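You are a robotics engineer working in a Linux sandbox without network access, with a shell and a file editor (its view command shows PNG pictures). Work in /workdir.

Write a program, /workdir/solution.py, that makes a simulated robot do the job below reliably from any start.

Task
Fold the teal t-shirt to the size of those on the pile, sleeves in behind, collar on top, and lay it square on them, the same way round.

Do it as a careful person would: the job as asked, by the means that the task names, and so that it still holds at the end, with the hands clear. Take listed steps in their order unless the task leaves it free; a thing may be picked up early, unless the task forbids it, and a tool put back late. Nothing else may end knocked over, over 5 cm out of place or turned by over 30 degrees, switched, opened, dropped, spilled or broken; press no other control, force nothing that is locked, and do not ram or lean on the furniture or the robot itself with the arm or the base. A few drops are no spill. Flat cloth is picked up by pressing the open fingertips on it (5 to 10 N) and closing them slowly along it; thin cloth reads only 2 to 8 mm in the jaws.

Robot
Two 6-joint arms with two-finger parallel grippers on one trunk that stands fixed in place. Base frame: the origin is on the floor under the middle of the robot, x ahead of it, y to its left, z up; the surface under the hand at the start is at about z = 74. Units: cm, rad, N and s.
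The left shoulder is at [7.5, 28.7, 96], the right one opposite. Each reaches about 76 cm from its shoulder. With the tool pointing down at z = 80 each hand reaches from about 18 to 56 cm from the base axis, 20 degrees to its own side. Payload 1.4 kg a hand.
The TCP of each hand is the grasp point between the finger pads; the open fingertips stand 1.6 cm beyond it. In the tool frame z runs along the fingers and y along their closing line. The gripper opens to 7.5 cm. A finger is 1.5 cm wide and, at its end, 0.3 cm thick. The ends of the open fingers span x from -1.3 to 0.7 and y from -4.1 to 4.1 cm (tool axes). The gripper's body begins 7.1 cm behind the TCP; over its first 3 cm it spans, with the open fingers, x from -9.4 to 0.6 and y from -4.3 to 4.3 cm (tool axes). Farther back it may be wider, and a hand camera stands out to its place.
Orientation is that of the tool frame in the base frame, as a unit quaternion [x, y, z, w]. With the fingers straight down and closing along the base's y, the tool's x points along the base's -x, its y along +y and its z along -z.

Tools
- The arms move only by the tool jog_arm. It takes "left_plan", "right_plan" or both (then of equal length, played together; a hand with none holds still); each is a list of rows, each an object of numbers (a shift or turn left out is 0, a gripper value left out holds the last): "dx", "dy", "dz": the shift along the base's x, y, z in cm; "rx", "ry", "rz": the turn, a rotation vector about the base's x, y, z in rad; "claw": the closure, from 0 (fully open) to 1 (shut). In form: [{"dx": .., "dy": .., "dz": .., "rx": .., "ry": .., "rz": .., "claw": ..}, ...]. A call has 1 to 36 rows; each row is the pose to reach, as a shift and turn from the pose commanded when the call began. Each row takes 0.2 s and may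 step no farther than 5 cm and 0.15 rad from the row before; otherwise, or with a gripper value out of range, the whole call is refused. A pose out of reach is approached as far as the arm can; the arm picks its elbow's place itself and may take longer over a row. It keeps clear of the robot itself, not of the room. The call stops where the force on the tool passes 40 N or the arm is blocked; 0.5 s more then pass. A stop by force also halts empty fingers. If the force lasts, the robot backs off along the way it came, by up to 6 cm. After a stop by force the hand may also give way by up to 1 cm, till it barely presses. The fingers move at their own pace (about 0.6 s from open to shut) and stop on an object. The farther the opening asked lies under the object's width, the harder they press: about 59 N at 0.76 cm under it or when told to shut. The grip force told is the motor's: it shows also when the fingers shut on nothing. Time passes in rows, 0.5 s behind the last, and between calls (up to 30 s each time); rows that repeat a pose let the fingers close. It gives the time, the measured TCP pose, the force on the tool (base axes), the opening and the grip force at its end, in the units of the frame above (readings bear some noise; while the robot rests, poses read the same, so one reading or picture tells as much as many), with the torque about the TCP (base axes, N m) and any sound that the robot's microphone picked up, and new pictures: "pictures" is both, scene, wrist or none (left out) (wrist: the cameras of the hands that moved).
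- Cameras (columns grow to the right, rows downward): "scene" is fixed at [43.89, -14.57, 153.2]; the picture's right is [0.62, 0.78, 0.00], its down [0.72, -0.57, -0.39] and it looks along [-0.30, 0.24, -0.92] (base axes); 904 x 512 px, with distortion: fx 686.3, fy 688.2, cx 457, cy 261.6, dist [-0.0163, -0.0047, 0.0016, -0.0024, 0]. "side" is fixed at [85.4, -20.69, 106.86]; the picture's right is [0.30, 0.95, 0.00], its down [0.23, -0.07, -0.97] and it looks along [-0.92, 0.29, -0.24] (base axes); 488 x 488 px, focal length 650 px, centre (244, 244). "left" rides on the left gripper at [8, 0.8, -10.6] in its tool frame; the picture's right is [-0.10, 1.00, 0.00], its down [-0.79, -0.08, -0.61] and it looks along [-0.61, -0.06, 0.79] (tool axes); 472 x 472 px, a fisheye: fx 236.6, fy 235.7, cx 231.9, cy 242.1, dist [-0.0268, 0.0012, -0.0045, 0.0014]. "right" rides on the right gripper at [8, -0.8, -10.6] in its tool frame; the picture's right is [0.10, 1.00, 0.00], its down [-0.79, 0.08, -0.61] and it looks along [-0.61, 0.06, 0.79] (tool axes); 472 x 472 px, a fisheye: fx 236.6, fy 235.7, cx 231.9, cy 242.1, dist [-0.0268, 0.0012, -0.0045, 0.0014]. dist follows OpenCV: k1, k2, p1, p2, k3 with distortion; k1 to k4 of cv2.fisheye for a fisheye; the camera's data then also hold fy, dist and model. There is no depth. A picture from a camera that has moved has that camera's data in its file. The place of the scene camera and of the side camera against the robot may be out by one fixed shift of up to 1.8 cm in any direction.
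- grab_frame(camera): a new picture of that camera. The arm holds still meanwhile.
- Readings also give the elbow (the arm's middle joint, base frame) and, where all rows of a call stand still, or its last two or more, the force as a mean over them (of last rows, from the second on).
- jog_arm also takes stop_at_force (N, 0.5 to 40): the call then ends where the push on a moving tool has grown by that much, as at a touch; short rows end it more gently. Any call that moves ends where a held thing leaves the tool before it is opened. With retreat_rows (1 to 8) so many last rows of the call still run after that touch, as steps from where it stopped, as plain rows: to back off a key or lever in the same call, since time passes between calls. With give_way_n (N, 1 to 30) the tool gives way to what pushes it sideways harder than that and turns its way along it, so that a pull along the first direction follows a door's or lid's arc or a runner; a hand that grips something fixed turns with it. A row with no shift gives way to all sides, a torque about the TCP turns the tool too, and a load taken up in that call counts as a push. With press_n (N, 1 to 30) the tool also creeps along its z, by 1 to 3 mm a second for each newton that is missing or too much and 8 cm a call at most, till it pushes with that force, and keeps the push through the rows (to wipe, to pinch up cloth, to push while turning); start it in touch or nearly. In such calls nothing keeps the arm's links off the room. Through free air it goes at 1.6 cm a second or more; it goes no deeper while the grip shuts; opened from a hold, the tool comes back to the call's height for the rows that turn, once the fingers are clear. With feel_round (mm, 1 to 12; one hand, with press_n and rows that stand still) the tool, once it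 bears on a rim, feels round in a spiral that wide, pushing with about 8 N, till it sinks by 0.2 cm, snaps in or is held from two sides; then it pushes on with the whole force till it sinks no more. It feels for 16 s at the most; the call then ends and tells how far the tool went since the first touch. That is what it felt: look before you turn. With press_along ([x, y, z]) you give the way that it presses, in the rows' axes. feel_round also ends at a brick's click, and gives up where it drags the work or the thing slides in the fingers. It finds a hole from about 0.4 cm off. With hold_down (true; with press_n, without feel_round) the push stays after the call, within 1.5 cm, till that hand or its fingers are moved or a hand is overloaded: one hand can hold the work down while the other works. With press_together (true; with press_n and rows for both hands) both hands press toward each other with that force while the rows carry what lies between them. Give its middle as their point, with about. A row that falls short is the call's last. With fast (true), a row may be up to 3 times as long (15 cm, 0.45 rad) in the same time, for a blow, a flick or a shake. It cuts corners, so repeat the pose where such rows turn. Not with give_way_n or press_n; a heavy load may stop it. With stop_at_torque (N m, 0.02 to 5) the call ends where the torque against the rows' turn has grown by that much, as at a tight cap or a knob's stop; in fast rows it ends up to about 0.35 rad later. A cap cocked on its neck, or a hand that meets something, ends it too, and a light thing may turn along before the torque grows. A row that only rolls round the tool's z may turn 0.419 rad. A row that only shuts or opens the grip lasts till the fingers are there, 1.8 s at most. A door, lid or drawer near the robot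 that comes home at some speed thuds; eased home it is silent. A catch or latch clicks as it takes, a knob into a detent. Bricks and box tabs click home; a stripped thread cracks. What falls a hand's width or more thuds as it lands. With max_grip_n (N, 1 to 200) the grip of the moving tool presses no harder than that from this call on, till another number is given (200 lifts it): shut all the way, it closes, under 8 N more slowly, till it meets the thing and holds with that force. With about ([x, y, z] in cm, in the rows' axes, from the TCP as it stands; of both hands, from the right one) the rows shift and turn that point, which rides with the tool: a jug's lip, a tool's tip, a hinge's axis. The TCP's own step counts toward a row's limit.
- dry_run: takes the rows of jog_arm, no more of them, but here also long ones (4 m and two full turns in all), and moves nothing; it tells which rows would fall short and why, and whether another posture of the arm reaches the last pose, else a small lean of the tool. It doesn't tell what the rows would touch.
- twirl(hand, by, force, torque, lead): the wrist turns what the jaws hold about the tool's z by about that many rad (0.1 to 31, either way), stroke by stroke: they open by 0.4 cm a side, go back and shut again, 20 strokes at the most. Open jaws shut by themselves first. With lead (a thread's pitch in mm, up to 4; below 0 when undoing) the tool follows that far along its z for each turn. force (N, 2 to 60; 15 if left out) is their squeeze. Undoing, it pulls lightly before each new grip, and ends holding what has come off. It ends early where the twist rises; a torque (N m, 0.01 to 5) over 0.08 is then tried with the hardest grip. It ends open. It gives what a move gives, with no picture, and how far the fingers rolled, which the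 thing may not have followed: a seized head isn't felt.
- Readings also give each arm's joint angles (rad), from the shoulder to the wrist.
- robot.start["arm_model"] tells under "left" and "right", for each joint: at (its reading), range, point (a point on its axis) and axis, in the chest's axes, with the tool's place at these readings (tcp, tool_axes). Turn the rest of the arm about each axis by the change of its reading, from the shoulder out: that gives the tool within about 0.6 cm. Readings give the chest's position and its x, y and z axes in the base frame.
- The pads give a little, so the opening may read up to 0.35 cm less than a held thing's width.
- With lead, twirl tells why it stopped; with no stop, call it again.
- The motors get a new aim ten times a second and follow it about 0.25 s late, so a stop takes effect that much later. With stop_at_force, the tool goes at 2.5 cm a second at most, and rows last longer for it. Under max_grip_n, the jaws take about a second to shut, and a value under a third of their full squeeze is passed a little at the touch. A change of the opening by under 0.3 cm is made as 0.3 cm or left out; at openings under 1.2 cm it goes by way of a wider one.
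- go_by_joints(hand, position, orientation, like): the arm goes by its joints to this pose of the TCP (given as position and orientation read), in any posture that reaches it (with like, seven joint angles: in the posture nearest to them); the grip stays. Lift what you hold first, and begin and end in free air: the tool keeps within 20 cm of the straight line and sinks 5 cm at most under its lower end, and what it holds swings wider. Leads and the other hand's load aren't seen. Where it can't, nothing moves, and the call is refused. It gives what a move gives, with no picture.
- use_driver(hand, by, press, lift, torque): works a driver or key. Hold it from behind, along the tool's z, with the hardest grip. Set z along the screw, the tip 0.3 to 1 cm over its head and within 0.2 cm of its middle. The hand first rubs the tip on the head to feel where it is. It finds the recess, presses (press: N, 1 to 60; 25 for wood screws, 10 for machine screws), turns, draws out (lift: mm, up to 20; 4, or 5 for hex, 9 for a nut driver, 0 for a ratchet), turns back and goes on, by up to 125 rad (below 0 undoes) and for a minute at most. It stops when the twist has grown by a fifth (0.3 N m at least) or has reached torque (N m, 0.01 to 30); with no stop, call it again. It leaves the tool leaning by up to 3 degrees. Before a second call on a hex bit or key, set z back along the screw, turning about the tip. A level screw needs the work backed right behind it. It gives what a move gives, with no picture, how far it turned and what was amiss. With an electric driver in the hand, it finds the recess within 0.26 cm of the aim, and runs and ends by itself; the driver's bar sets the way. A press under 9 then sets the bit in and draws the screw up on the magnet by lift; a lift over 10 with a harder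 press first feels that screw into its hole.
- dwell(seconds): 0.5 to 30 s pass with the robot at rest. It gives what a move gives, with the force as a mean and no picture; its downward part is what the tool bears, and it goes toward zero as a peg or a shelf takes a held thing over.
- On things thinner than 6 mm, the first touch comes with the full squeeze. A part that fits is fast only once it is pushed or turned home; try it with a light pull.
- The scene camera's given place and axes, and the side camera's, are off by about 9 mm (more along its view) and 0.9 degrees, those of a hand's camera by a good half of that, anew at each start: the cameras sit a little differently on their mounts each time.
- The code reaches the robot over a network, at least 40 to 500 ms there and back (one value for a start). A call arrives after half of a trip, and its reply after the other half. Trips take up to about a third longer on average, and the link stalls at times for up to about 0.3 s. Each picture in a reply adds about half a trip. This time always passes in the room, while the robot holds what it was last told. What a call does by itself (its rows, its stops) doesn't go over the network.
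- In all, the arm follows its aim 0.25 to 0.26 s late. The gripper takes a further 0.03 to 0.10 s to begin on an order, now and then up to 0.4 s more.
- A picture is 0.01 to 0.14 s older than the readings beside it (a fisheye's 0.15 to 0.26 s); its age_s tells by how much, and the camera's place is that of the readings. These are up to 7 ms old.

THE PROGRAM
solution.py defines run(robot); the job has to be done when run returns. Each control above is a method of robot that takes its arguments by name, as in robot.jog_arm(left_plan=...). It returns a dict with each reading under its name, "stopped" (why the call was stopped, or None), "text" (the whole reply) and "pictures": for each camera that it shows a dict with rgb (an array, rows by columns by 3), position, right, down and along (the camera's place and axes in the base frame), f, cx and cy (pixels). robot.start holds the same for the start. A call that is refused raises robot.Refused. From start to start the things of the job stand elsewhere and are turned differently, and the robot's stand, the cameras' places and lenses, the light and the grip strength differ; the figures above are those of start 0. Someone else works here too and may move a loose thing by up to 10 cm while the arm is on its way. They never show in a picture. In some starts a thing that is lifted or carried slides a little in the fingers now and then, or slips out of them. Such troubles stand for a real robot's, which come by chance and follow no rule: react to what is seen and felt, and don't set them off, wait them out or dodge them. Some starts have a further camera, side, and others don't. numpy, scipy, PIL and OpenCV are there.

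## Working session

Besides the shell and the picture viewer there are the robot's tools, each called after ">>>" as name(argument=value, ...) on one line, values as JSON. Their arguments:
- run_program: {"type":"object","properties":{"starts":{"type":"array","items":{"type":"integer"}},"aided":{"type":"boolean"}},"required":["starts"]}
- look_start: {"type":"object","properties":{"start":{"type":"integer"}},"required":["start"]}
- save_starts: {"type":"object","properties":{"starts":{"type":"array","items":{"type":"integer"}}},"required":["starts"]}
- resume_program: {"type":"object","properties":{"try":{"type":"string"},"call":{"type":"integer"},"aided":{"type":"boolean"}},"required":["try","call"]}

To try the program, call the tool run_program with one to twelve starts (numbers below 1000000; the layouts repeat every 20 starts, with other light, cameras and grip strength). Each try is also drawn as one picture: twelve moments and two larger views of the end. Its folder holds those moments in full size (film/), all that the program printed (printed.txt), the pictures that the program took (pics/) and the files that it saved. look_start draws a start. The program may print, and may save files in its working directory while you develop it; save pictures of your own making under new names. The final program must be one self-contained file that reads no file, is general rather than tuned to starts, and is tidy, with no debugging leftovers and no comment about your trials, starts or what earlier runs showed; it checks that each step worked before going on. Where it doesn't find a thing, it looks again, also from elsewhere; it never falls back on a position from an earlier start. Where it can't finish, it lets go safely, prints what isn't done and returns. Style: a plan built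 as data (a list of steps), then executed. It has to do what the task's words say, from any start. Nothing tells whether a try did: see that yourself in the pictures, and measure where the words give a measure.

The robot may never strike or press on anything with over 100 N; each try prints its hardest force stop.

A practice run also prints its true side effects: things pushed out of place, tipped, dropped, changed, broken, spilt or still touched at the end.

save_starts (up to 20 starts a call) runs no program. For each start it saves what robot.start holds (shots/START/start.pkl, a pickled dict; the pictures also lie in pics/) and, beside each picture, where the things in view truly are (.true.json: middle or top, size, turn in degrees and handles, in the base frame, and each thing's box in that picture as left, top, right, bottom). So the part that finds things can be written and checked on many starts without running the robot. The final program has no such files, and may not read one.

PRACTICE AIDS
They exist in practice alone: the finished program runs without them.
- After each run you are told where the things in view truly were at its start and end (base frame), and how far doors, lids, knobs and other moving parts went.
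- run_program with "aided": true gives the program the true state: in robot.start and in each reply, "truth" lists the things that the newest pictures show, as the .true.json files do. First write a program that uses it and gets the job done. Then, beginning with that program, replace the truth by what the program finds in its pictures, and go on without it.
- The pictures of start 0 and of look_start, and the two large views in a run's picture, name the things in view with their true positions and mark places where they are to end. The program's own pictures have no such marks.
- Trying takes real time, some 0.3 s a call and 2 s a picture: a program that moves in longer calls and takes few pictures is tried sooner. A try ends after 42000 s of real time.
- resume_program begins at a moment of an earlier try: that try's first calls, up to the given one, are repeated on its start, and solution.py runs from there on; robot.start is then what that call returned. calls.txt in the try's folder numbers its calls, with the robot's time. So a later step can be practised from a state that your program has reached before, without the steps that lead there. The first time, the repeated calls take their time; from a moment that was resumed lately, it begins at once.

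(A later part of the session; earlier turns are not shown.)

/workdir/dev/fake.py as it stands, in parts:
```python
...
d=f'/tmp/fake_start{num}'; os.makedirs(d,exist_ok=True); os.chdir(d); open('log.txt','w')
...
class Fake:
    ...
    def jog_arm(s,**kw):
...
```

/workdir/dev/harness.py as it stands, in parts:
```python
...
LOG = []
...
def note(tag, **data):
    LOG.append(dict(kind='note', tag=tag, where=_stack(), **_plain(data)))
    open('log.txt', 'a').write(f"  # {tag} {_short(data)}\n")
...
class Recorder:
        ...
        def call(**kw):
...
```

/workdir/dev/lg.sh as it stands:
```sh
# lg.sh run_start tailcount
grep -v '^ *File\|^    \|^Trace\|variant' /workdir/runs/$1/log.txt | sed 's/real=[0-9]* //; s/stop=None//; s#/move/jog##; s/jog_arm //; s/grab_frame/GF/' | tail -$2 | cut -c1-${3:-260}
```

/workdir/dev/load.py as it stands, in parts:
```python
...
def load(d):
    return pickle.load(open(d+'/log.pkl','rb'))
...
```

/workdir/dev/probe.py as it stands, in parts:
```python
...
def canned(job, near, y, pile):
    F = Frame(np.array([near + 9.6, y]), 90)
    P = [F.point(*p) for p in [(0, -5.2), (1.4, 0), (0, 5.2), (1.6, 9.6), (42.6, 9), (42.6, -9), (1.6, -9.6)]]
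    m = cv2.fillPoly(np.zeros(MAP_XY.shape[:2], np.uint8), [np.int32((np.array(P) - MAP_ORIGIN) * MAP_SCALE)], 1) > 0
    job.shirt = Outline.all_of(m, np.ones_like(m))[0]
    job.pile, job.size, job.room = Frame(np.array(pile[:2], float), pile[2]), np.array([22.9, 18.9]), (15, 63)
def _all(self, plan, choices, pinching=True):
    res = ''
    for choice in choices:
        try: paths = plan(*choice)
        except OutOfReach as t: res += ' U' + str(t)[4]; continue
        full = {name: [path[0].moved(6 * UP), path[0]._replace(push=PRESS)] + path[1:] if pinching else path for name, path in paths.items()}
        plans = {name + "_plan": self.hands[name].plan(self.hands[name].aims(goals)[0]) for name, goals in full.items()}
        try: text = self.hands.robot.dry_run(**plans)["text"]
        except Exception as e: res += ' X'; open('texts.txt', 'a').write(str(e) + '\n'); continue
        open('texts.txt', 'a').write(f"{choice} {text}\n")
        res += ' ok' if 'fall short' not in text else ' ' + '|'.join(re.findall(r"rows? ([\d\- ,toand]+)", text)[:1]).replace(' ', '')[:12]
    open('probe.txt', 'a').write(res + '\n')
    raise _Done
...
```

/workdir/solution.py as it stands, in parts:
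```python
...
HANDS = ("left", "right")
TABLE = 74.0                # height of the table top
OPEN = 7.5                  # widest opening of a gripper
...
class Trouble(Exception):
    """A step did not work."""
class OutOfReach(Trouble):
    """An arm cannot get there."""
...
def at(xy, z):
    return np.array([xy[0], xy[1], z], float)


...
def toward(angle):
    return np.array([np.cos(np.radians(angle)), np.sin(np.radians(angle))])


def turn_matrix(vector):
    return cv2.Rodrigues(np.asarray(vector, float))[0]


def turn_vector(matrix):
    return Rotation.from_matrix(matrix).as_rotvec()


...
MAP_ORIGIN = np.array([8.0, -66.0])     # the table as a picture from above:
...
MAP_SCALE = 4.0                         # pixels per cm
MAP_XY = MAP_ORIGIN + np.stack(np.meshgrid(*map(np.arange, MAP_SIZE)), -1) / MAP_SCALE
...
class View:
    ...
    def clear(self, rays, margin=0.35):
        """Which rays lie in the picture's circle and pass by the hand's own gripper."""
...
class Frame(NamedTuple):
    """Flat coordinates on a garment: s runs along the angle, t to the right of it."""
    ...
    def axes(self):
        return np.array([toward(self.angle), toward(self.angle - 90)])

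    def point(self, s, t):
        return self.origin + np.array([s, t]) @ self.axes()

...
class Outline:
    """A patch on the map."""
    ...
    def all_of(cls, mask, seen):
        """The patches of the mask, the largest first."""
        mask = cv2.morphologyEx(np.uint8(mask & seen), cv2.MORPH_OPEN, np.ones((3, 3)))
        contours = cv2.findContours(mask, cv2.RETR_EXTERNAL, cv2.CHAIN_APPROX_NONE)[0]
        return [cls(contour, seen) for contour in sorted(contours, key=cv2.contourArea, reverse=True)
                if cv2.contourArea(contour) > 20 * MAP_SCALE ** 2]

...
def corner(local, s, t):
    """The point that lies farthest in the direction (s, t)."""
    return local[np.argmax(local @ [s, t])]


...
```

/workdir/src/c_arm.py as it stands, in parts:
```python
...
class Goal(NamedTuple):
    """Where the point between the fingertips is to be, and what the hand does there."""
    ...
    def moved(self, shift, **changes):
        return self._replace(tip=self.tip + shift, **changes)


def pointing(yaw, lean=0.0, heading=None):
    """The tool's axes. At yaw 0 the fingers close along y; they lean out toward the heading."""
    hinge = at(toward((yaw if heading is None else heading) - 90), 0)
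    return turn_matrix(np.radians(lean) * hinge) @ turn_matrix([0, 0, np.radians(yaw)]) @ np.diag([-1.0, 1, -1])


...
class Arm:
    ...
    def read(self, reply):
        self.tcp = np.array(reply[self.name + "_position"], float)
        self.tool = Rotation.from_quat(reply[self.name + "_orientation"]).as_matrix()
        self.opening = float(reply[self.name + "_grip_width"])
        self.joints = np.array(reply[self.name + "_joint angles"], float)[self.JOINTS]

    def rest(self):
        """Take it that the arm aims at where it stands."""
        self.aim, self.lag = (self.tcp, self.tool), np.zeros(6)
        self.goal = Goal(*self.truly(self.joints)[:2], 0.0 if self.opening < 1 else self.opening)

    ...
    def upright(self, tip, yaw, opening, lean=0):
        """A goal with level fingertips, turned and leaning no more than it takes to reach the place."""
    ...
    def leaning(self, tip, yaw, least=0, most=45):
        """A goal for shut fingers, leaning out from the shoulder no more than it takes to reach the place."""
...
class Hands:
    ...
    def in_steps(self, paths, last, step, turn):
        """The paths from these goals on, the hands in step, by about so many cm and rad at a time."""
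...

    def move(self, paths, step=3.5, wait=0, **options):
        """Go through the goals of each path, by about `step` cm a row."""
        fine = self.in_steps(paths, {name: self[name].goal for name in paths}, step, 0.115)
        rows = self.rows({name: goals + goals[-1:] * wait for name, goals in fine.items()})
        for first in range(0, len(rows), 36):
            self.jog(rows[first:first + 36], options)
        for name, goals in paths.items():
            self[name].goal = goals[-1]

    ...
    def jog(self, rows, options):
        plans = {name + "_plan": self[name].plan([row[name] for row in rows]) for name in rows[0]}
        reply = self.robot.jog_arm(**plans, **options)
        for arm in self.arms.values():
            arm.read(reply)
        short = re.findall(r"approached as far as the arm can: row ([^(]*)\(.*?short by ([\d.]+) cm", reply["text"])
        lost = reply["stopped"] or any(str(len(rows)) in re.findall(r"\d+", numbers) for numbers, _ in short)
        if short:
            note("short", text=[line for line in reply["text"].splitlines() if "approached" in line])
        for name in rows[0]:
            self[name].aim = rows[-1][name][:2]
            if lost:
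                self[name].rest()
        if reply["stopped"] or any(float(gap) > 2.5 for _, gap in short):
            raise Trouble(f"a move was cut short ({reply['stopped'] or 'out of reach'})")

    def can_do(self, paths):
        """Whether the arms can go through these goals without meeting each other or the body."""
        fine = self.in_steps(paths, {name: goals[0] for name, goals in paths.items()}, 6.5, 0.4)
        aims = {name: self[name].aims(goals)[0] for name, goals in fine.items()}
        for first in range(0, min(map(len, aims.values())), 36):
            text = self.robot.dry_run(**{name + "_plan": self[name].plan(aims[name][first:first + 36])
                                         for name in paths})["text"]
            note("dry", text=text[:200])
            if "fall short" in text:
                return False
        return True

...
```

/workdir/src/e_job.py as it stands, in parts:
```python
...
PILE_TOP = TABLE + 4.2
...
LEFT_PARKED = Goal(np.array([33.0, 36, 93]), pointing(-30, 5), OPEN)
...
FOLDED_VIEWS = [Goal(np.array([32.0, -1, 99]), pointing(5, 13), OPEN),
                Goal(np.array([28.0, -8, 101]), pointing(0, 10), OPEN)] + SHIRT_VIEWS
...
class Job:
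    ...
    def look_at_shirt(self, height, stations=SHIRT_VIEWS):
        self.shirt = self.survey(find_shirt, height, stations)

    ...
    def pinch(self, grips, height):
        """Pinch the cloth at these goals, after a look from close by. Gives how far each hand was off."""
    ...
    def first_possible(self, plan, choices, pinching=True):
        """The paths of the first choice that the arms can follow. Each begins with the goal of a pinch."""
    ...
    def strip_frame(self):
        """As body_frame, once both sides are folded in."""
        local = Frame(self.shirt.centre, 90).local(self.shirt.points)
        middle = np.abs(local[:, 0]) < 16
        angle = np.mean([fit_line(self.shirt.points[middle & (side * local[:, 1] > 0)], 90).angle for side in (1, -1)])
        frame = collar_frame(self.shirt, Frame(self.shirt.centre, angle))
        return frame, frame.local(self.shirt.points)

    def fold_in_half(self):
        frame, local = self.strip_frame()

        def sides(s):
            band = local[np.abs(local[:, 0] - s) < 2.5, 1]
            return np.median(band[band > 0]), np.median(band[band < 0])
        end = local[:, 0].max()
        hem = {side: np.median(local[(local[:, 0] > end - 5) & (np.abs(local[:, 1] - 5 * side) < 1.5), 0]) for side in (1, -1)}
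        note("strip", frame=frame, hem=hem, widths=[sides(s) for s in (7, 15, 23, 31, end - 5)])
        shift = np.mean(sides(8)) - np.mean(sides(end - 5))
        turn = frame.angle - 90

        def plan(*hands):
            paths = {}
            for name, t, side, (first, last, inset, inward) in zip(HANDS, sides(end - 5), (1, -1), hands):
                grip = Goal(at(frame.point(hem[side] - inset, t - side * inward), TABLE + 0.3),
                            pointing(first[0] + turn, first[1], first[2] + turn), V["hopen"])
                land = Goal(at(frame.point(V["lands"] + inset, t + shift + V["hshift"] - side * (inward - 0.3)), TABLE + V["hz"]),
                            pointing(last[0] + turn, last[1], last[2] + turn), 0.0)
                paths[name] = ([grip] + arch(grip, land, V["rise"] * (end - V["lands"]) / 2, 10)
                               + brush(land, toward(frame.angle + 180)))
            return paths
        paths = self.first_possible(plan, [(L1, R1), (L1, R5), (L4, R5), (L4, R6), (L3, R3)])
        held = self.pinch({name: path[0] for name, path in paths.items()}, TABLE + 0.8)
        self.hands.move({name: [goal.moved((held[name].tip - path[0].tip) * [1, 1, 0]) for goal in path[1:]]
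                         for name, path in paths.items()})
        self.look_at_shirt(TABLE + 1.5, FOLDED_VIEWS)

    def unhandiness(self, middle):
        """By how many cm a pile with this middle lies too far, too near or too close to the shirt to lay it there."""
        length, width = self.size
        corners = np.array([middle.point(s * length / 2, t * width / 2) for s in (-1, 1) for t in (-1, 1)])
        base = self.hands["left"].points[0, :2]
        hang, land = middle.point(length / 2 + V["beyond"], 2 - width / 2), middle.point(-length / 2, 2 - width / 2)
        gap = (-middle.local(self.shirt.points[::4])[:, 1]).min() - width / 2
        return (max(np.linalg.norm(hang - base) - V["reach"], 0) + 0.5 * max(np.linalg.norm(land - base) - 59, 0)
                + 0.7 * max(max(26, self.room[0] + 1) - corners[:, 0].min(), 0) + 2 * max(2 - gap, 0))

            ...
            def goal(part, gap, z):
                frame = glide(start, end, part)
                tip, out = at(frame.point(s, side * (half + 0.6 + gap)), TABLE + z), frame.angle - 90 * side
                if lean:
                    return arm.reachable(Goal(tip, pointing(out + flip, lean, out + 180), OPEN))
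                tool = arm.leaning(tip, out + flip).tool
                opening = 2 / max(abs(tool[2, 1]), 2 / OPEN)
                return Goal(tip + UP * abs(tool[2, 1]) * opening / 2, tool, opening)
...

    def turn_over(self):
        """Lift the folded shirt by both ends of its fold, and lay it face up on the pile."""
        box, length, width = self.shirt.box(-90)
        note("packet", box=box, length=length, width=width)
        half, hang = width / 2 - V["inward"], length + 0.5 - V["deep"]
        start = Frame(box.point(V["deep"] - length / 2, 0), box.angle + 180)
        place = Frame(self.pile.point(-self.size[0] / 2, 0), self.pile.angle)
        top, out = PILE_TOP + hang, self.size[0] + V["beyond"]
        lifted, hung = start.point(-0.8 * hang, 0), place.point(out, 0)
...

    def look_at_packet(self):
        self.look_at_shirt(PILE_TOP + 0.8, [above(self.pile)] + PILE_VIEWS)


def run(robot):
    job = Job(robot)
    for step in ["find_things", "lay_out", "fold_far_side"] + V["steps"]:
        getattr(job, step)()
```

View /workdir/view/m.jpg

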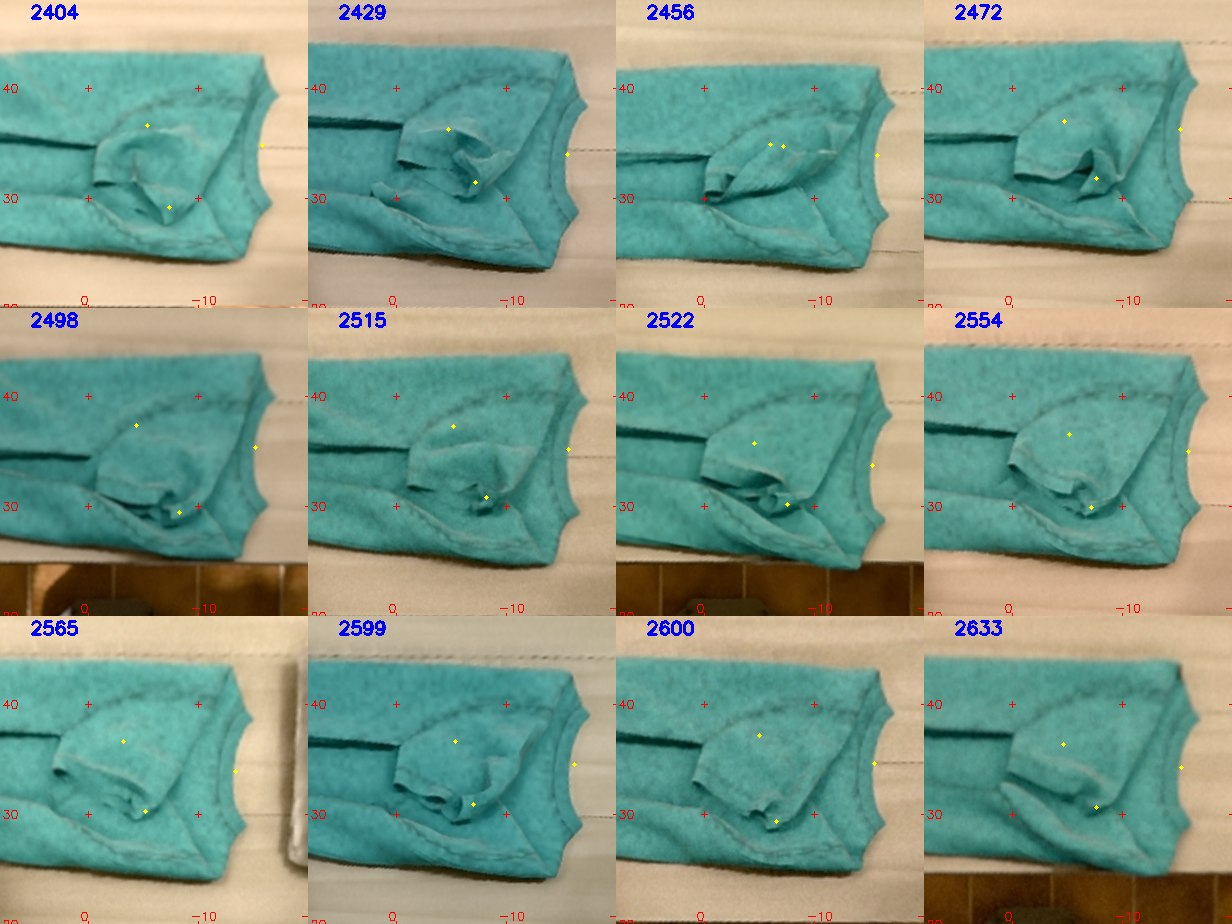

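```bash
cd /workdir; grep -n "z_fold" runs/019_start2554/log.txt | tail -12 | sed 's/real=[0-9]* //; s#/move/jog##' | cut -c1-250; grep -n "short\|miss" runs/019_start2554/log.txt | grep -v variant | tail -14 | cut -c1-520; python - <<'E'
exec(open('dev/load.py').read())
L=load('runs/019_start2554')
E=[e for e in L if e['kind']=='jog_arm' and 'approached' in e['reply']['text']]
print(E[0]['reply']['text'][:1500])
E
```

```text
120:50 jog_arm z_fold/go t=109.1 stop=None | l n=8 p=[57.93, -12.48, 109.87] F=[2.2, -1.7, 0.2] w=2.96 g=0.1 | r n=8 p=[67.8, -28.34, 110.42] F=[-1.7, 0.1, -0.9] w=2.98 g=0.1
123:51 jog_arm z_fold/look_at_packet/look_at_shirt/survey t=113.6 stop=None | l n=16 p=[47.87, 45.59, 109.68] F=[-4.4, -0.4, -3.5] w=7.5 g=0.0 | r n=16 p=[52.58, -24.64, 119.93] F=[2.5, -0.1, 1.8] w=7.5 g=0.0
125:52 grab_frame z_fold/look_at_packet/look_at_shirt/survey/view t=None stop=None
126:53 jog_arm z_fold/look_at_packet/look_at_shirt/survey t=115.7 stop=None | l n=3 p=[47.88, 45.33, 109.66] F=[-0.8, 0.9, 1.0] w=7.5 g=0.1 | r n=3 p=[51.52, -31.5, 117.95] F=[3.9, 0.8, 1.2] w=7.5 g=0.0
128:54 grab_frame z_fold/look_at_packet/look_at_shirt/survey/view t=None stop=None
129:55 jog_arm z_fold/look_at_packet/look_at_shirt/survey t=117.9 stop=None | l n=4 p=[47.91, 45.35, 109.67] F=[0.2, 0.2, -0.2] w=7.5 g=0.0 | r n=4 p=[55.55, -24.13, 118.23] F=[-1.6, -0.8, -1.5] w=7.5 g=0.1
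131:56 grab_frame z_fold/look_at_packet/look_at_shirt/survey/view t=None stop=None
132:57 jog_arm z_fold/look_at_packet/look_at_shirt/survey t=120.5 stop=None | l n=6 p=[47.92, 45.34, 109.67] F=[0.1, 0.2, -0.4] w=7.5 g=0.0 | r n=6 p=[47.41, -38.66, 118.17] F=[-0.7, 0.6, -3.2] w=7.5 g=0.0
134:58 grab_frame z_fold/look_at_packet/look_at_shirt/survey/view t=None stop=None
135:59 jog_arm z_fold/look_at_packet/look_at_shirt/survey t=123.4 stop=None | l n=6 p=[47.93, 45.34, 109.67] F=[-0.3, -0.1, 0.2] w=7.5 g=0.0 | r n=6 p=[46.83, -16.11, 119.14] F=[-2.2, -1.2, -2.9] w=7.5 g=0.0
137:60 grab_frame z_fold/look_at_packet/look_at_shirt/survey/view t=None stop=None
145:  File "solution.py", line 972, in z_fold
107:  # miss {'left': [1.33, 0.03, 6.66], 'right': [2.37, 0.36, 7.01]}
110:  # miss {'left': [1.58, -0.17, 8.01], 'right': [2.49, 0.24, 6.6]}
112:  # short {'text': ['left hand out of reach, approached as far as the arm can: row 4 (row 4: the arm is stretched; short by 2.3 cm and 0.087 rad)']}
113:  # miss {'left': [20.58, 7.6, 24.89], 'right': [21.95, 7.73, 23.85]}
116:  # miss {'left': [22.77, 7.45, 22.9], 'right': [21.53, 7.91, 21.66]}
118:  # short {'text': ['right hand out of reach, approached as far as the arm can: row 8 (row 8: the arm is stretched; short by 1.0 cm and 0.017 rad)']}
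119:  # miss {'left': [17.78, 6.25, 26.49], 'right': [18.96, 8.53, 26.5]}
121:  # short {'text': ['right hand out of reach, approached as far as the arm can: row 1 (row 1: the arm is stretched; short by 1.9 cm and 0.017 rad)']}
122:  # miss {'left': [15.75, 7.4, 16.3], 'right': [17.41, 5.29, 19.0]}
124:  # miss {'left': [15.39, 10.03, 14.34], 'right': [17.71, 5.67, 19.04]}
127:  # miss {'left': [15.37, 9.8, 14.29], 'right': [18.44, 5.51, 18.0]}
130:  # miss {'left': [15.41, 9.8, 14.3], 'right': [18.56, 5.66, 17.42]}
133:  # miss {'left': [15.41, 9.8, 14.3], 'right': [18.29, 5.49, 17.19]}
136:  # miss {'left': [15.41, 9.8, 14.3], 'right': [17.77, 5.81, 18.28]}
time_s: 89.1
left_position: [25.07, -27.67, 112.39]
left_orientation: [0.826, 0.282, 0.02, 0.488]
left_wrist_force: [0.1, 0.0, 0.1]
left_ft_torque: [-0.03, -0.08, 0.03]
left_grip_width: 0.36
left_grasp_force: 50.5
left_joint angles: [1.354, 0.642, 0.0, 0.808, 0.675, 1.7, -1.203]
left_elbow: [9.79, 12.6, 117.2]
left hand out of reach, approached as far as the arm can: row 11 (row 11: the arm would meet the other arm; short by 0.7 cm and 0.0 rad)
right_position: [32.69, -40.13, 107.64]
right_orientation: [0.071, 0.99, -0.024, 0.119]
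right_wrist_force: [0.1, 1.7, 2.1]
right_ft_torque: [0.02, 0.06, 0.03]
right_grip_width: 0.29
right_grasp_force: 50.0
right_joint angles: [-0.342, 0.063, 0.0, 1.354, 1.482, 1.553, -0.197]
right_elbow: [9.5, -31.2, 122.29]
left joints allow a turn about the tool's z of: [0.873, -0.698]
right joints allow a turn about the tool's z of: [2.443, 0.0]
chest position: [-0.01, 0.01, 96.02]
chest axes: [[1.0, 0.0, -0.0001], [0.0, 1.0, 0.0001], [0.0001, -0.0001, 1.0]]
```

```bash
cd /workdir; sed -n 96,113p runs/019_start2554/log.txt | sed 's/real=[0-9]* //; s#/move/jog##' | cut -c1-330; python - <<'E'
exec(open('dev/load.py').read())
L=load('runs/019_start2554')
for e in L:
    if e['kind']=='jog_arm' and 'z_fold/go' in e['where']:
        print(e['n'],[l[:200] for l in e['reply']['text'].splitlines() if 'approached' in l or 'command' in l or 'stop' in l], len(e['args']['left_plan']), {k:round(v,1) for k,v in e['args']['left_plan'][-1].items()})
E
```

```text
42 jog_arm z_fold/go t=85.6 stop=None | l n=13 p=[42.67, -19.75, 122.9] F=[-0.2, -0.8, 0.9] w=0.36 g=49.8 | r n=13 p=[50.41, -33.26, 119.98] F=[-2.9, 0.9, -5.0] w=0.29 g=50.1
  # miss {'left': [-0.33, 0.08, -1.19], 'right': [-0.03, 0.48, -0.45]}
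43 jog_arm z_fold/go t=89.1 stop=None | l n=14 p=[25.07, -27.67, 112.39] F=[0.1, 0.0, 0.1] w=0.36 g=50.5 | r n=14 p=[32.69, -40.13, 107.64] F=[0.1, 1.7, 2.1] w=0.29 g=50.0
  # short {'text': ['left hand out of reach, approached as far as the arm can: row 11 (row 11: the arm would meet the other arm; short by 0.7 cm and 0.0 rad)']}
  # miss {'left': [1.28, 0.36, 8.38], 'right': [1.47, 0.8, 6.97]}
  # hem {'hem': [[14.85, -11.73], [13.83, 11.97]]}
44 jog_arm z_fold/go t=92.6 stop=None | l n=11 p=[44.0, -19.5, 130.99] F=[-0.5, 2.2, -2.4] w=0.36 g=49.7 | r n=11 p=[51.83, -33.09, 126.66] F=[-3.9, 0.8, -5.2] w=0.29 g=49.9
  # short {'text': ['left hand out of reach, approached as far as the arm can: row 11 (row 11: the arm is stretched; short by 1.1 cm and 0.017 rad)']}
  # miss {'left': [1.22, -0.09, 7.12], 'right': [1.56, 0.53, 6.44]}
45 jog_arm z_fold/go t=96.9 stop=None | l n=17 p=[25.12, -28.06, 110.76] F=[0.9, -0.3, 1.2] w=0.36 g=49.9 | r n=17 p=[33.59, -40.52, 107.65] F=[0.9, -0.3, 1.5] w=0.29 g=50.1
  # short {'text': ['left hand out of reach, approached as far as the arm can: row 15 (row 15: the arm would meet the other arm; short by 1.4 cm and 0.017 rad)', 'right hand out of reach, approached as far as the arm can: row 15 (row 15: the arm would meet the other arm; short by 1.4 cm and 0.052 rad)']}
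  # miss {'left': [1.33, 0.03, 6.66], 'right': [2.37, 0.36, 7.01]}
  # hem {'hem': [[9.22, -12.08], [11.11, 10.66]]}
46 jog_arm z_fold/go t=100.4 stop=None | l n=11 p=[44.29, -19.45, 131.87] F=[-1.5, 2.6, -2.4] w=0.36 g=49.6 | r n=11 p=[52.72, -33.38, 126.81] F=[-2.7, -0.5, -3.0] w=0.29 g=49.2
  # miss {'left': [1.58, -0.17, 8.01], 'right': [2.49, 0.24, 6.6]}
47 jog_arm z_fold/go t=102.5 stop=None | l n=16 p=[43.8, -19.29, 128.84] F=[0.0, -0.1, -0.7] w=0.36 g=50.0 | r n=16 p=[52.59, -33.11, 124.17] F=[-4.1, 0.9, -5.2] w=0.29 g=49.9
  # short {'text': ['left hand out of reach, approached as far as the arm can: row 4 (row 4: the arm is stretched; short by 2.3 cm and 0.087 rad)']}
  # miss {'left': [20.58, 7.6, 24.89], 'right': [21.95, 7.73, 23.85]}
41 [] 14 {'dx': 6.7, 'dy': -3.6, 'dz': 38.5, 'rx': -0.3, 'ry': -0.6, 'rz': -0.2, 'claw': 1.0}
42 [] 13 {'dx': 14.4, 'dy': -6.2, 'dz': 11.8, 'rx': -0.2, 'ry': -0.8, 'rz': -0.2, 'claw': 1.0}
43 ['left hand out of reach, approached as far as the arm can: row 11 (row 11: the arm would meet the other arm; short by 0.7 cm and 0.0 rad)'] 14 {'dx': -20.0, 'dy': -8.6, 'dz': -20.4, 'rx': 0.3, 'ry': 0.5, 'rz': -0.2, 'claw': 1.0}
44 ['left hand out of reach, approached as far as the arm can: row 11 (row 11: the arm is stretched; short by 1.1 cm and 0.017 rad)'] 11 {'dx': 19.9, 'dy': 8.7, 'dz': 22.0, 'rx': -0.3, 'ry': -0.6, 'rz': 0.2, 'claw': 1.0}
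45 ['left hand out of reach, approached as far as the arm can: row 15 (row 15: the arm would meet the other arm; short by 1.4 cm and 0.017 rad)', 'right hand out of reach, approached as far as the arm can: row 15 (row 15: the arm would meet the other arm; short by 1.4 cm and 0.052 rad)'] 17 {'dx': -20.7, 'dy': -9.6, 'dz': -28.6, 'rx': 0.4, 'ry': 0.6, 'rz': -0.2, 'claw': 1.0}
46 [] 11 {'dx': 19.9, 'dy': 8.7, 'dz': 22.0, 'rx': -0.3, 'ry': -0.6, 'rz': 0.2, 'claw': 1.0}
47 ['left hand out of reach, approached as far as the arm can: row 4 (row 4: the arm is stretched; short by 2.3 cm and 0.087 rad)'] 16 {'dx': -19.9, 'dy': -8.7, 'dz': -22.0, 'rx': 0.3, 'ry': 0.6, 'rz': -0.2, 'claw': 1.0}
48 [] 2 {'dx': 4.6, 'dy': 2.0, 'dz': -1.0, 'rx': -0.0, 'ry': -0.1, 'rz': 0.0, 'claw': 1.0}
49 ['right hand out of reach, approached as far as the arm can: row 8 (row 8: the arm is stretched; short by 1.0 cm and 0.017 rad)'] 10 {'dx': 13.1, 'dy': 5.5, 'dz': -17.0, 'rx': -0.1, 'ry': 0.2, 'rz': 0.4, 'claw': 1.0}
50 ['right hand out of reach, approached as far as the arm can: row 1 (row 1: the arm is stretched; short by 1.9 cm and 0.017 rad)'] 8 {'dx': 2.1, 'dy': 0.6, 'dz': 11.4, 'rx': 0.0, 'ry': -0.0, 'rz': 0.0, 'claw': 0.6}
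```

```bash
cd /workdir; cp src/e_job.py old/e_job_z.py; cp dev/variants.py old/variants_z.py
python - <<'E'
import re
s=open('src/c_arm.py').read()
a=s.index('    def move(self, paths'); b=s.index('    def can_do(')
s=s[:a]+'''    def move(self, paths, step=3.5, wait=0):
        """Go through the goals of each path, by about `step` cm a row."""
        fine = self.in_steps(paths, {name: self[name].goal for name in paths}, step, 0.115)
        aims, lags = zip(*(self[name].aims(goals + goals[-1:] * wait) for name, goals in fine.items()))
        rows, short = [dict(zip(paths, row)) for row in zip(*aims)], 0
        while rows:
            rows = self.in_rows(rows)
            done, gap = self.jog(rows[:36])
            rows, short = rows[done:], short + (gap > 0)
            if gap > 3 or short > 5:
                raise OutOfReach("a move fell short")
        for (name, goals), lag in zip(paths.items(), lags):
            self[name].goal, self[name].lag = goals[-1], lag

    def in_rows(self, aims):
        """The rows of (TCP, tool, opening) for each hand, with no step longer than the robot takes."""
        last, rows = {name: self[name].aim for name in aims[0]}, []
        for row in aims:
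            steps = {name: (tcp - last[name][0], turn_vector(tool @ last[name][1].T), opening)
                     for name, (tcp, tool, opening) in row.items()}
            count = 1 + int(max(max(np.linalg.norm(shift) / 4.95, np.linalg.norm(turn) / 0.147)
                                for shift, turn, _ in steps.values()))
            for part in np.arange(1, count + 1) / count:
                rows.append({name: (last[name][0] + part * shift, turn_matrix(part * turn) @ last[name][1], opening)
                             for name, (shift, turn, opening) in steps.items()})
            last = row
        return rows

    def jog(self, rows):
        """One call. Gives how many rows it took, and by how many cm the last of them fell short."""
        reply = self.robot.jog_arm(**{name + "_plan": self[name].plan([row[name] for row in rows]) for name in rows[0]})
        short = [(int(row), float(gap) + 0.01) for row, gap in re.findall(r"\\(row (\\d+):.*?short by ([\\d.]+) cm", reply["text"])]
        if short:
            note("short", text=[line for line in reply["text"].splitlines() if "approached" in line])
        for name, arm in self.arms.items():
            arm.read(reply)
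            if name in rows[0]:
                arm.aim = rows[-1][name][:2]
                if short or reply["stopped"]:
                    arm.rest()
        if reply["stopped"]:
            raise Trouble(f"a move was stopped: {reply['stopped']}")
        return max(short, default=(len(rows), 0))

'''+s[b:]
open('src/c_arm.py','w').write(s)

s=open('src/e_job.py').read()
a=s.index('    def fold_in_half(self)'); b=s.index('    def unhandiness(')
s=s[:a]+'''    def fold_in_half(self):
        """Take both shoulders, draw the shirt to the middle of the table and fold the chest over onto the hem."""
        frame, local = self.strip_frame()
        spots = {name: corner(local[local[:, 0] < 8], -0.6, side) + [V["spot"][0], -side * V["spot"][1]]
                 for name, side in zip(HANDS, (-1, 1))}
        hem = np.median(local[(local[:, 0] > local[:, 0].max() - 4) & (np.abs(local[:, 1]) < 7), 0])
        first = np.mean([s for s, _ in spots.values()])
        drag = np.clip(frame.point(hem, 0)[1] - V["hem_y"], 8, 22)
        land = hem - drag + V["over"] - first
        span = 19.0
        note("half", frame=frame, spots=spots, hem=hem, drag=drag, land=land)
        stages = [(first - 0.5, 5, 1, 0), (first - drag + V["excess"], V["dz"], 1, 0), (land - span - 5, 17, 0.3, 0)]
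        stages += [(land - span * (1 - part), z, -part, twist) for part, z, twist in V["path"]]

        def plan(*hands):
            paths = {}
            for name, side, (grip, last, lean) in zip(HANDS, (-1, 1), hands):
                arm, (s, t), turn = self.hands[name], spots[name], frame.angle - 90
                path = [arm.upright(at(frame.point(s, t), TABLE + 0.3), grip[0] + turn, V["wide"], grip[1])]
                for along, z, mirror, twist in stages:
                    tip = at(frame.point(along + mirror * (s - first), t + side * V["taut"] * twist), TABLE + z)
                    path.append(arm.leaning(tip, turn + grip[0] + twist * (last - grip[0]), lean, 60))
                paths[name] = path + [path[-1].moved(at(far * toward(frame.angle - side * V["splay"]), high), opening=V["ropen"])
                                      for far, high in V["release"]]
            return paths
        paths = self.first_possible(plan, [(left, right) for left in V["lefts"] for right in V["rights"]])
        held = self.pinch({name: path[0] for name, path in paths.items()}, TABLE + 0.8)
        paths = {name: [goal.moved((held[name].tip - path[0].tip) * [1, 1, 0]) for goal in path] for name, path in paths.items()}
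        n = len(stages) + 1
        for a, b in ((1, 3), (3, 5), (5, n), (n, 99)):
            self.hands.move({name: path[a:b] for name, path in paths.items()}, step=3)
        self.look_at_shirt(TABLE + 1.5, FOLDED_VIEWS)

'''+s[b:]
a=s.index('    def turn_over(self)'); b=s.index('    def look_at_packet(')
s=s[:a]+'''    def carry_over(self):
        """Pinch all layers at both shoulders, lift the folded shirt and draw it onto the pile."""
        box, length, width = self.shirt.box(90)
        local = box.local(self.shirt.points)
        shoulders = [corner(local, 1, side) for side in (-1, 1)]
        spots = {}
        for name, side, shoulder, (down, inward) in zip(HANDS, (-1, 1), shoulders, V["cspots"]):
            s = shoulder[0] - down
            edge = np.median(local[(np.abs(local[:, 0] - s + 1) < 1.5) & (side * local[:, 1] > 5), 1])
            spots[name] = np.array([s, edge - side * inward])
        s = np.mean([s for s, _ in spots.values()])
        hang = s + length / 2
        note("carry", box=box, length=length, width=width, shoulders=shoulders, spots=spots, pile=self.pile)
        start, place = Frame(box.point(s, 0), box.angle), Frame(self.pile.point(s + V["ahead"], 0), self.pile.angle)
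        lifted, hung = start.point(-0.6 * hang, 0), place.point(V["touch"] - hang, 0)
        top = PILE_TOP + hang + 2.5
        stages = [(start.point(-0.5, 0), TABLE + 6, 0, 0), (start.point(-0.3 * hang, 0), TABLE + 0.75 * hang, 0, 0.3),
                  (lifted, TABLE + hang + 3, 0.1, 0.6)]
        stages += [(lifted + part * (hung - lifted), top, turn, 1) for part, turn in ((0.3, 0.45), (0.65, 0.85), (1, 1))]
        stages += [(place.point(part * (V["touch"] - hang), 0), PILE_TOP + z, 1, held) for part, z, held in
                   [(1, hang - 0.5, 1), (0.65, 0.72 * hang, 1), (0.3, 0.4 * hang, 0.6), (0.08, V["cz"] + 2, 0.2), (0, V["cz"], 0)]]

        def plan(*hands):
            paths = {}
            for name, side, (yaw, lean), twist in zip(HANDS, (-1, 1), hands, V["twists"]):
                arm, (ds, t) = self.hands[name], spots[name] - [s, 0]
                path = [arm.upright(at(start.point(ds, t), TABLE + 0.6), start.angle + yaw, V["cwide"], lean)]
                for centre, z, turn, held in stages:
                    frame = Frame(centre, start.angle + turn * (place.angle - start.angle))
                    tip = at(frame.point(ds * (1 - held), t + side * V["ctaut"] * turn * (1 - held)), z + ds * held)
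                    path.append(arm.leaning(tip, frame.angle + yaw + held * twist, lean, 60))
                paths[name] = path + [path[-1].moved(at(place.axes().T @ [ahead, side * out], high), opening=V["cropen"])
                                      for ahead, out, high in V["crelease"]]
            return paths
        paths = self.first_possible(plan, V["grips"])
        self.pinch({name: path[0] for name, path in paths.items()}, TABLE + 1.5)
        n = len(stages) + 1
        for a, b in ((1, 4), (4, 7), (7, n), (n, 99)):
            self.hands.move({name: path[a:b] for name, path in paths.items()}, step=3)
        self.look_at_packet()

'''+s[b:]
open('src/e_job.py','w').write(s)
E
cat > dev/variants.py <<'E'

LOW = [(0.15, 17.0, 0), (0.5, 11.0, 0.3), (0.85, 5.0, 0.8), (1, 2.8, 1)]
BRUSH = ((0.5, 0), (1.2, 0), (2.0, 0.2), (3.5, 0.8), (2.5, 9))
RISE = ((0.7, 0), (1.5, 0.3), (2.3, 1.0), (3.0, 2.5), (2.5, 9))
def L(*pairs): return [((g, 15), last, lean) for g, last, lean in pairs]
def R(*pairs): return [((g, 0), last, lean) for g, last, lean in pairs]
PLAIN = ((0, 0, 0), (0, 0, 0), (0, 0, 1), (0, 0, 9))
OUT = ((0.3, 0.3, 0), (0.8, 0.8, 0), (1.5, 1.5, 0.7), (1.5, 1.5, 9))
V = dict(arch=1.5, open=3.5, brush=3.5, y=-14.5, hem=(-2.2, 6.3, 4.7), sh=(2, 1, 0.7), out=28, back=2, near=27.5,
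         cuff=(1.0, -1.0), grab=1.5, loss=1.3, farlean=25, edges=(9.2, 9.3), fopen=4.5, fhem=(2.0, 0.6), fz=2.2,
         steps=["fold_in_half", "bring_pile_near", "carry_over"], reach=64, beyond=-2, pstep=2.0,
         spot=(0.8, 1.0), wide=3.7, hem_y=9, over=2.5, excess=6.0, dz=15, path=LOW, taut=0.3, splay=0, ropen=3.0, release=BRUSH,
         lefts=L((-60, -60, 15), (-75, -75, 15), (-95, -75, 15)), rights=R((75, 75, 0), (90, 90, 0)),
         cspots=((3, 1.8), (3, 1.8)), cwide=5.5, grips=[((-90, 10), (0, 0)), ((-90, 20), (10, 0))], twists=(0, 0), ahead=0, touch=2, cz=2.0, ctaut=0.3,
         cropen=5.5, crelease=PLAIN, film=('fold_in_half', 'carry_over'))
def G(l, r): return [((l, a), (r, b)) for a, b in ((0, 0), (12, 0), (24, 0), (24, 12))]
VARIANTS = [dict(grips=G(-90, 0)), dict(grips=G(-180, 0)), dict(grips=G(-135, 45)), dict(grips=G(-45, -45)), dict(grips=G(-90, -90)),
            dict(grips=G(-90, -45)), dict(grips=G(-60, 30)), dict(grips=G(-90, 60)), dict(grips=G(-135, -30)), dict(grips=G(-70, -110)),
            dict(grips=G(-60, -120)), dict(grips=G(-110, 70))]
HALF = [dict(), dict(lefts=L((-60, -30, 15), (-60, -30, 25), (-75, -30, 25)), rights=R((75, 75, 0), (75, 45, 0), (60, 120, 0))),
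        dict(lefts=L((-60, -10, 25), (-75, -10, 30), (-90, -10, 30)), rights=R((75, 10, 0), (75, 10, 20), (75, 150, 0)))]
E
python - <<'E'
s=open('/workdir/dev/probe.py').read()
a=s.index('def run(robot)')
s=s[:a]+'''def canned_packet(job, near, y):
    F = Frame(np.array([near + 9.6, y]), -90)
    P = [F.point(*p) for p in [(0, -5.2), (1.4, 0), (0, 5.2), (1.6, 9.6), (22, 9.6), (22, -9.6), (1.6, -9.6)]]
    m = cv2.fillPoly(np.zeros(MAP_XY.shape[:2], np.uint8), [np.int32((np.array(P) - MAP_ORIGIN) * MAP_SCALE)], 1) > 0
    job.shirt = Outline.all_of(m, np.ones_like(m))[0]
def run(robot):
    number = int(os.getcwd().split('start')[-1].split('_')[0]); base = dict(V)
    job = Job(robot); Job.first_possible = _all
    job.hands.move({"left": [LEFT_PARKED], "right": [Goal(np.array([35.0, -30, 100]), pointing(0, 14), OPEN)]}, step=4.5)
    near, y, pile = CASES[(number // 20) % len(CASES)]
    open('probe.txt', 'a').write(f"case {near, y, pile}\\n")
    for step, variants in PROBES:
        for i, v in enumerate(variants):
            V.clear(); V.update(base); V.update(v); canned(job, near, y, pile)
            if step == 'carry_over': canned_packet(job, near, V['hem_y'] + V['over'])
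            open('probe.txt', 'a').write(f"{step[:4]} v{i}:")
            try: getattr(job, step)()
            except _Done: pass
CASES = [(23, -16, (38, -30, 12)), (26.5, -16, (43, -29, 22)), (25, -16, (36, -31, -10))]
PROBES = [('fold_in_half', HALF), ('carry_over', VARIANTS)]
'''
open('/workdir/dev/probe.py','w').write(s)
E
cd /workdir; cat src/[a-e]_*.py dev/variants.py dev/harness.py dev/probe.py > solution.py; python -c "import solution"; cat dev/fake.py | head -60
```

```text
# kinematic stand-in: canned flat shapes, no physics; only to catch coding errors
import sys,pickle,os,copy; sys.path.insert(0,'/workdir'); import numpy as np, cv2
import solution as S
from scipy.spatial.transform import Rotation
num=int(sys.argv[1]); start=pickle.load(open(f'/workdir/shots/4/start.pkl','rb'))
d=f'/tmp/fake_start{num}'; os.makedirs(d,exist_ok=True); os.chdir(d); open('log.txt','w')
def poly(P): return np.int32([[(x+20)*4,(y+100)*4] for x,y in P])
F=S.Frame(np.array([35.,-14]),90); PF=S.Frame(np.array([28.,-32]),10)
def fr(P,F=F): return [F.point(*p) for p in P]
STATES=[[(33.5,19),(42,18),(47,16.5),(44.5,5),(49,2),(51,7),(56.5,7),(52,-5),(44,-15),(36,-22),(32,-22),(30.5,-19)],
 fr([(-1.5,-5.2),(0,0),(-1.5,5.2),(2.1,13.4),(8,26),(15.5,21.5),(16,16.7),(41.1,16.5),(41.1,-9),(0.7,-9.3)]),
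 fr([(-1.5,-5.2),(0,0),(-1.5,5.2),(0.7,9.4),(41.1,9),(41.1,-9),(0.7,-9.3)]),
 fr([(-1.5,-5.2),(0,0),(-1.5,5.2),(0.7,9.4),(21.5,9),(21.5,-9),(0.7,-9.3)]),
 fr([(0,-9),(0,9),(21,9),(23,5),(22,0),(23,-5),(21,-9)],PF),
 fr([(0,-9),(0,9),(21,9),(23,5),(22,0),(23,-5),(21,-9)],S.Frame(PF.point(2,1),4)),
 fr([(0,-9),(0,9),(21,9),(23,5),(22,0),(23,-5),(21,-9)],PF)]
class Fake:
    class Refused(Exception): pass
    def __init__(s):
        s.start=copy.deepcopy(start); s.arms={h:S.Arm(h,start) for h in S.HANDS}; s.t=0; s.state=0
        s.cmd={h:(a.tcp,a.tool) for h,a in s.arms.items()}
        s.cam={h:start['pictures'][h] for h in S.HANDS}
        s.rel={h:((np.array(c['position'])-s.cmd[h][0])@s.cmd[h][1],np.array([c[n] for n in('right','down','along')])@s.cmd[h][1]) for h,c in s.cam.items()}
        s.start['pictures']={h:s.pic(h) for h in S.HANDS}
    def pic(s,h):
        a=s.arms[h]; c=dict(s.cam[h]); c['position']=a.tcp+a.tool@s.rel[h][0]; c['right'],c['down'],c['along']=s.rel[h][1]@a.tool.T
        m=np.zeros((800,600,3),np.uint8); m[:]=(120,70,30); m[160:640,160:480]=(200,180,150)
        cv2.fillPoly(m,[poly(fr([(0,-9),(0,9),(21.5,9),(21.5,-9)],PF))],(230,175,30)); cv2.circle(m,tuple(map(int,poly([PF.point(8,0)])[0])),15,(240,130,70),-1)
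        cv2.fillPoly(m,[poly(STATES[min(s.state,6)])],(40,140,125))
        v=S.View.__new__(S.View); v.focal=np.array([c['f'],c['fy']]); v.centre=np.array([c['cx'],c['cy']]); v.dist=np.array(c['dist']); v.axes=np.array([c['right'],c['down'],c['along']])
        r=v.rays(np.stack(np.meshgrid(np.arange(472.),np.arange(472.)),-1)); k=(75-c['position'][2])/np.minimum(r[...,2],-1e-3)
        c['rgb']=cv2.remap(m,np.float32((c['position'][0]+k*r[...,0]+20)*4),np.float32((c['position'][1]+k*r[...,1]+100)*4),1); return c
    def reply(s):
        r=dict(truth=[],time_s=round(s.t,1),stopped=None,text='',pictures={})
        for h,a in s.arms.items():
            r.update({h+'_position':a.tcp.round(2).tolist(),h+'_orientation':Rotation.from_matrix(a.tool).as_quat(),h+'_grip_width':a.opening,h+'_joint angles':np.insert(a.joints,2,0),h+'_wrist_force':[0,0,0],h+'_grasp_force':0})
        return r
    def grab_frame(s,camera): s.t+=0.3; r=s.reply(); r['pictures']={camera:s.pic(camera)} if camera in S.HANDS else {}; return r
    def dry_run(s,**kw): return dict(text='')
    def jog_arm(s,**kw):
        opened=False
        for h,a in s.arms.items():
            if h+'_plan' not in kw: continue
            assert 1<=len(kw[h+'_plan'])<=36
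            p0,R0=s.cmd[h]; lp,lR=p0,R0
            for row in kw[h+'_plan']:
                p=p0+[row['dx'],row['dy'],row['dz']]; R=S.turn_matrix([row['rx'],row['ry'],row['rz']])@R0
                assert np.linalg.norm(p-lp)<=5 and np.linalg.norm(S.turn_vector(R@lR.T))<=0.15; lp,lR=p,R
                q,miss,_=a.solve(S.Goal(p+S.TIP*R[:,2],R,0),a.joints)
                if miss>1.5: print('unreachable',h,p,miss)
                e=q-a.joints; a.joints=np.where(e>a.LAG_UP,q-a.LAG_UP,np.where(e<-a.LAG_DOWN,q+a.LAG_DOWN,a.joints))
                tip,tool=a.truly(a.joints)[:2]
                if tip[2]<74.2: a.joints=a.solve(S.Goal(S.at(tip,74.2),tool,0),a.joints)[0]
                w=max(0.3,7.5*(1-row['claw'])); opened|=a.opening<0.5 and w>0.5 and h=='right'; a.opening=w
            s.cmd[h]=(p,R); a.tcp,a.tool=a.forward(a.joints)[:2]; n=len(kw[h+'_plan'])
        s.state+=opened; s.t+=0.2*n+0.8
        return s.reply()
S.View.mount=lambda s:None
S.run(Fake()); print(open('log.txt').read()[-int(sys.argv[2]):])
```

```bash
cd /workdir; python - <<'E'
s=open('dev/probe.py').read()
a=s.index('        plans = {name'); b=s.index("    open('probe.txt', 'a').write(res")
s=s[:a]+'''        if self.hands.can_do(full): res += ' ok'; continue
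        text = LOG[-1]['text']; open('texts.txt', 'a').write(f"{choice} {text}\\n")
        res += ' ' + '|'.join(re.findall(r"rows? ([\\d\\- ,toand]+)", text)[:1]).replace(' ', '')[:12] + ('B' if 'body' in text else 'A' if 'other arm' in text else '?')
'''+s[b:]
open('dev/probe.py','w').write(s)
E
sed -i 's/note("dry", text=text\[:200\])/note("dry", text=text[:400])/' src/c_arm.py
cat src/[a-e]_*.py dev/variants.py dev/harness.py dev/probe.py > solution.py; timeout 500 python dev/fake.py 0 10; cat /tmp/fake_start0/probe.txt | tail -16
```

```text
ext': ''}

case (23, -16, (38, -30, 12))
fold v0: ok ok ok ok ok ok
fold v1: ok ok ok ok ok ok ok ok ok
fold v2: ok ok ok ok ok ok ok ok ok
carr v0: ok ok ok ok
carr v1: ok ok ok ok
carr v2: ok ok ok ok
carr v3: ok ok ok ok
carr v4: ok ok ok ok
carr v5: ok ok ok ok
carr v6: ok ok ok ok
carr v7: ok ok ok ok
carr v8: ok ok ok ok
carr v9: ok ok ok ok
carr v10: ok ok ok ok
carr v11: ok ok ok ok
```

>>> run_program(starts=[2644,2664,2684], aided=true)

```text
start 2644: the program ran to its end; ended at 29 s after 73 calls; force stops 0; side effects: none; picture: runs/020_start2644/film.png
truly, at the start (base frame, cm): teal t-shirt middle [39.6, -1.8, 75.2], its own corners (two of the hem, then the upper outer ends) [[47.1, 15.1, 75.1], [42.6, 12.4, 74.2], [54.1, 2.6, 74.8], [41.0, -11.5, 74.6]], the middle of its top edge [40.8, -19.5, 74.2], 47% lying open; folded yellow t-shirt middle [38.6, -40.8, 77.1], turned -78.0 degrees; folded white t-shirt middle [38.5, -39.9, 75.0], turned -80.0 degrees
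truly, at the end (base frame, cm): teal t-shirt middle [39.6, -1.8, 75.2], its own corners (two of the hem, then the upper outer ends) [[47.1, 15.1, 75.1], [42.6, 12.4, 74.2], [54.1, 2.6, 74.8], [41.0, -11.5, 74.6]], the middle of its top edge [40.8, -19.5, 74.2], 47% lying open; folded yellow t-shirt middle [38.6, -40.8, 77.1], turned -78.0 degrees; folded white t-shirt middle [38.5, -39.9, 75.0], turned -80.0 degrees

start 2664: the program ran to its end; ended at 48 s after 69 calls; force stops 0; side effects: none; picture: runs/020_start2664/film.png
truly, at the start (base frame, cm): teal t-shirt middle [39.6, -1.8, 75.2], its own corners (two of the hem, then the upper outer ends) [[47.1, 15.1, 75.1], [42.6, 12.4, 74.2], [54.1, 2.6, 74.8], [41.0, -11.5, 74.6]], the middle of its top edge [40.8, -19.5, 74.2], 47% lying open; folded yellow t-shirt middle [38.6, -40.8, 77.1], turned -78.0 degrees; folded white t-shirt middle [38.5, -39.9, 75.0], turned -80.0 degrees
truly, at the end (base frame, cm): teal t-shirt middle [39.6, -1.8, 75.2], its own corners (two of the hem, then the upper outer ends) [[47.1, 15.1, 75.1], [42.6, 12.4, 74.2], [54.1, 2.6, 74.8], [41.0, -11.5, 74.6]], the middle of its top edge [40.8, -19.5, 74.2], 47% lying open; folded yellow t-shirt middle [38.6, -40.8, 77.1], turned -78.0 degrees; folded white t-shirt middle [38.5, -39.9, 75.0], turned -80.0 degrees

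start 2684: the program ran to its end; ended at 21 s after 65 calls; force stops 0; side effects: none; picture: runs/020_start2684/film.png
truly, at the start (base frame, cm): teal t-shirt middle [39.6, -1.8, 75.2], its own corners (two of the hem, then the upper outer ends) [[47.1, 15.1, 75.1], [42.6, 12.4, 74.2], [54.1, 2.6, 74.8], [41.0, -11.5, 74.6]], the middle of its top edge [40.8, -19.5, 74.2], 47% lying open; folded yellow t-shirt middle [38.6, -40.8, 77.1], turned -78.0 degrees; folded white t-shirt middle [38.5, -39.9, 75.0], turned -80.0 degrees
truly, at the end (base frame, cm): teal t-shirt middle [39.6, -1.8, 75.2], its own corners (two of the hem, then the upper outer ends) [[47.1, 15.1, 75.1], [42.6, 12.4, 74.2], [54.1, 2.6, 74.8], [41.0, -11.5, 74.6]], the middle of its top edge [40.8, -19.5, 74.2], 47% lying open; folded yellow t-shirt middle [38.6, -40.8, 77.1], turned -78.0 degrees; folded white t-shirt middle [38.5, -39.9, 75.0], turned -80.0 degrees
```

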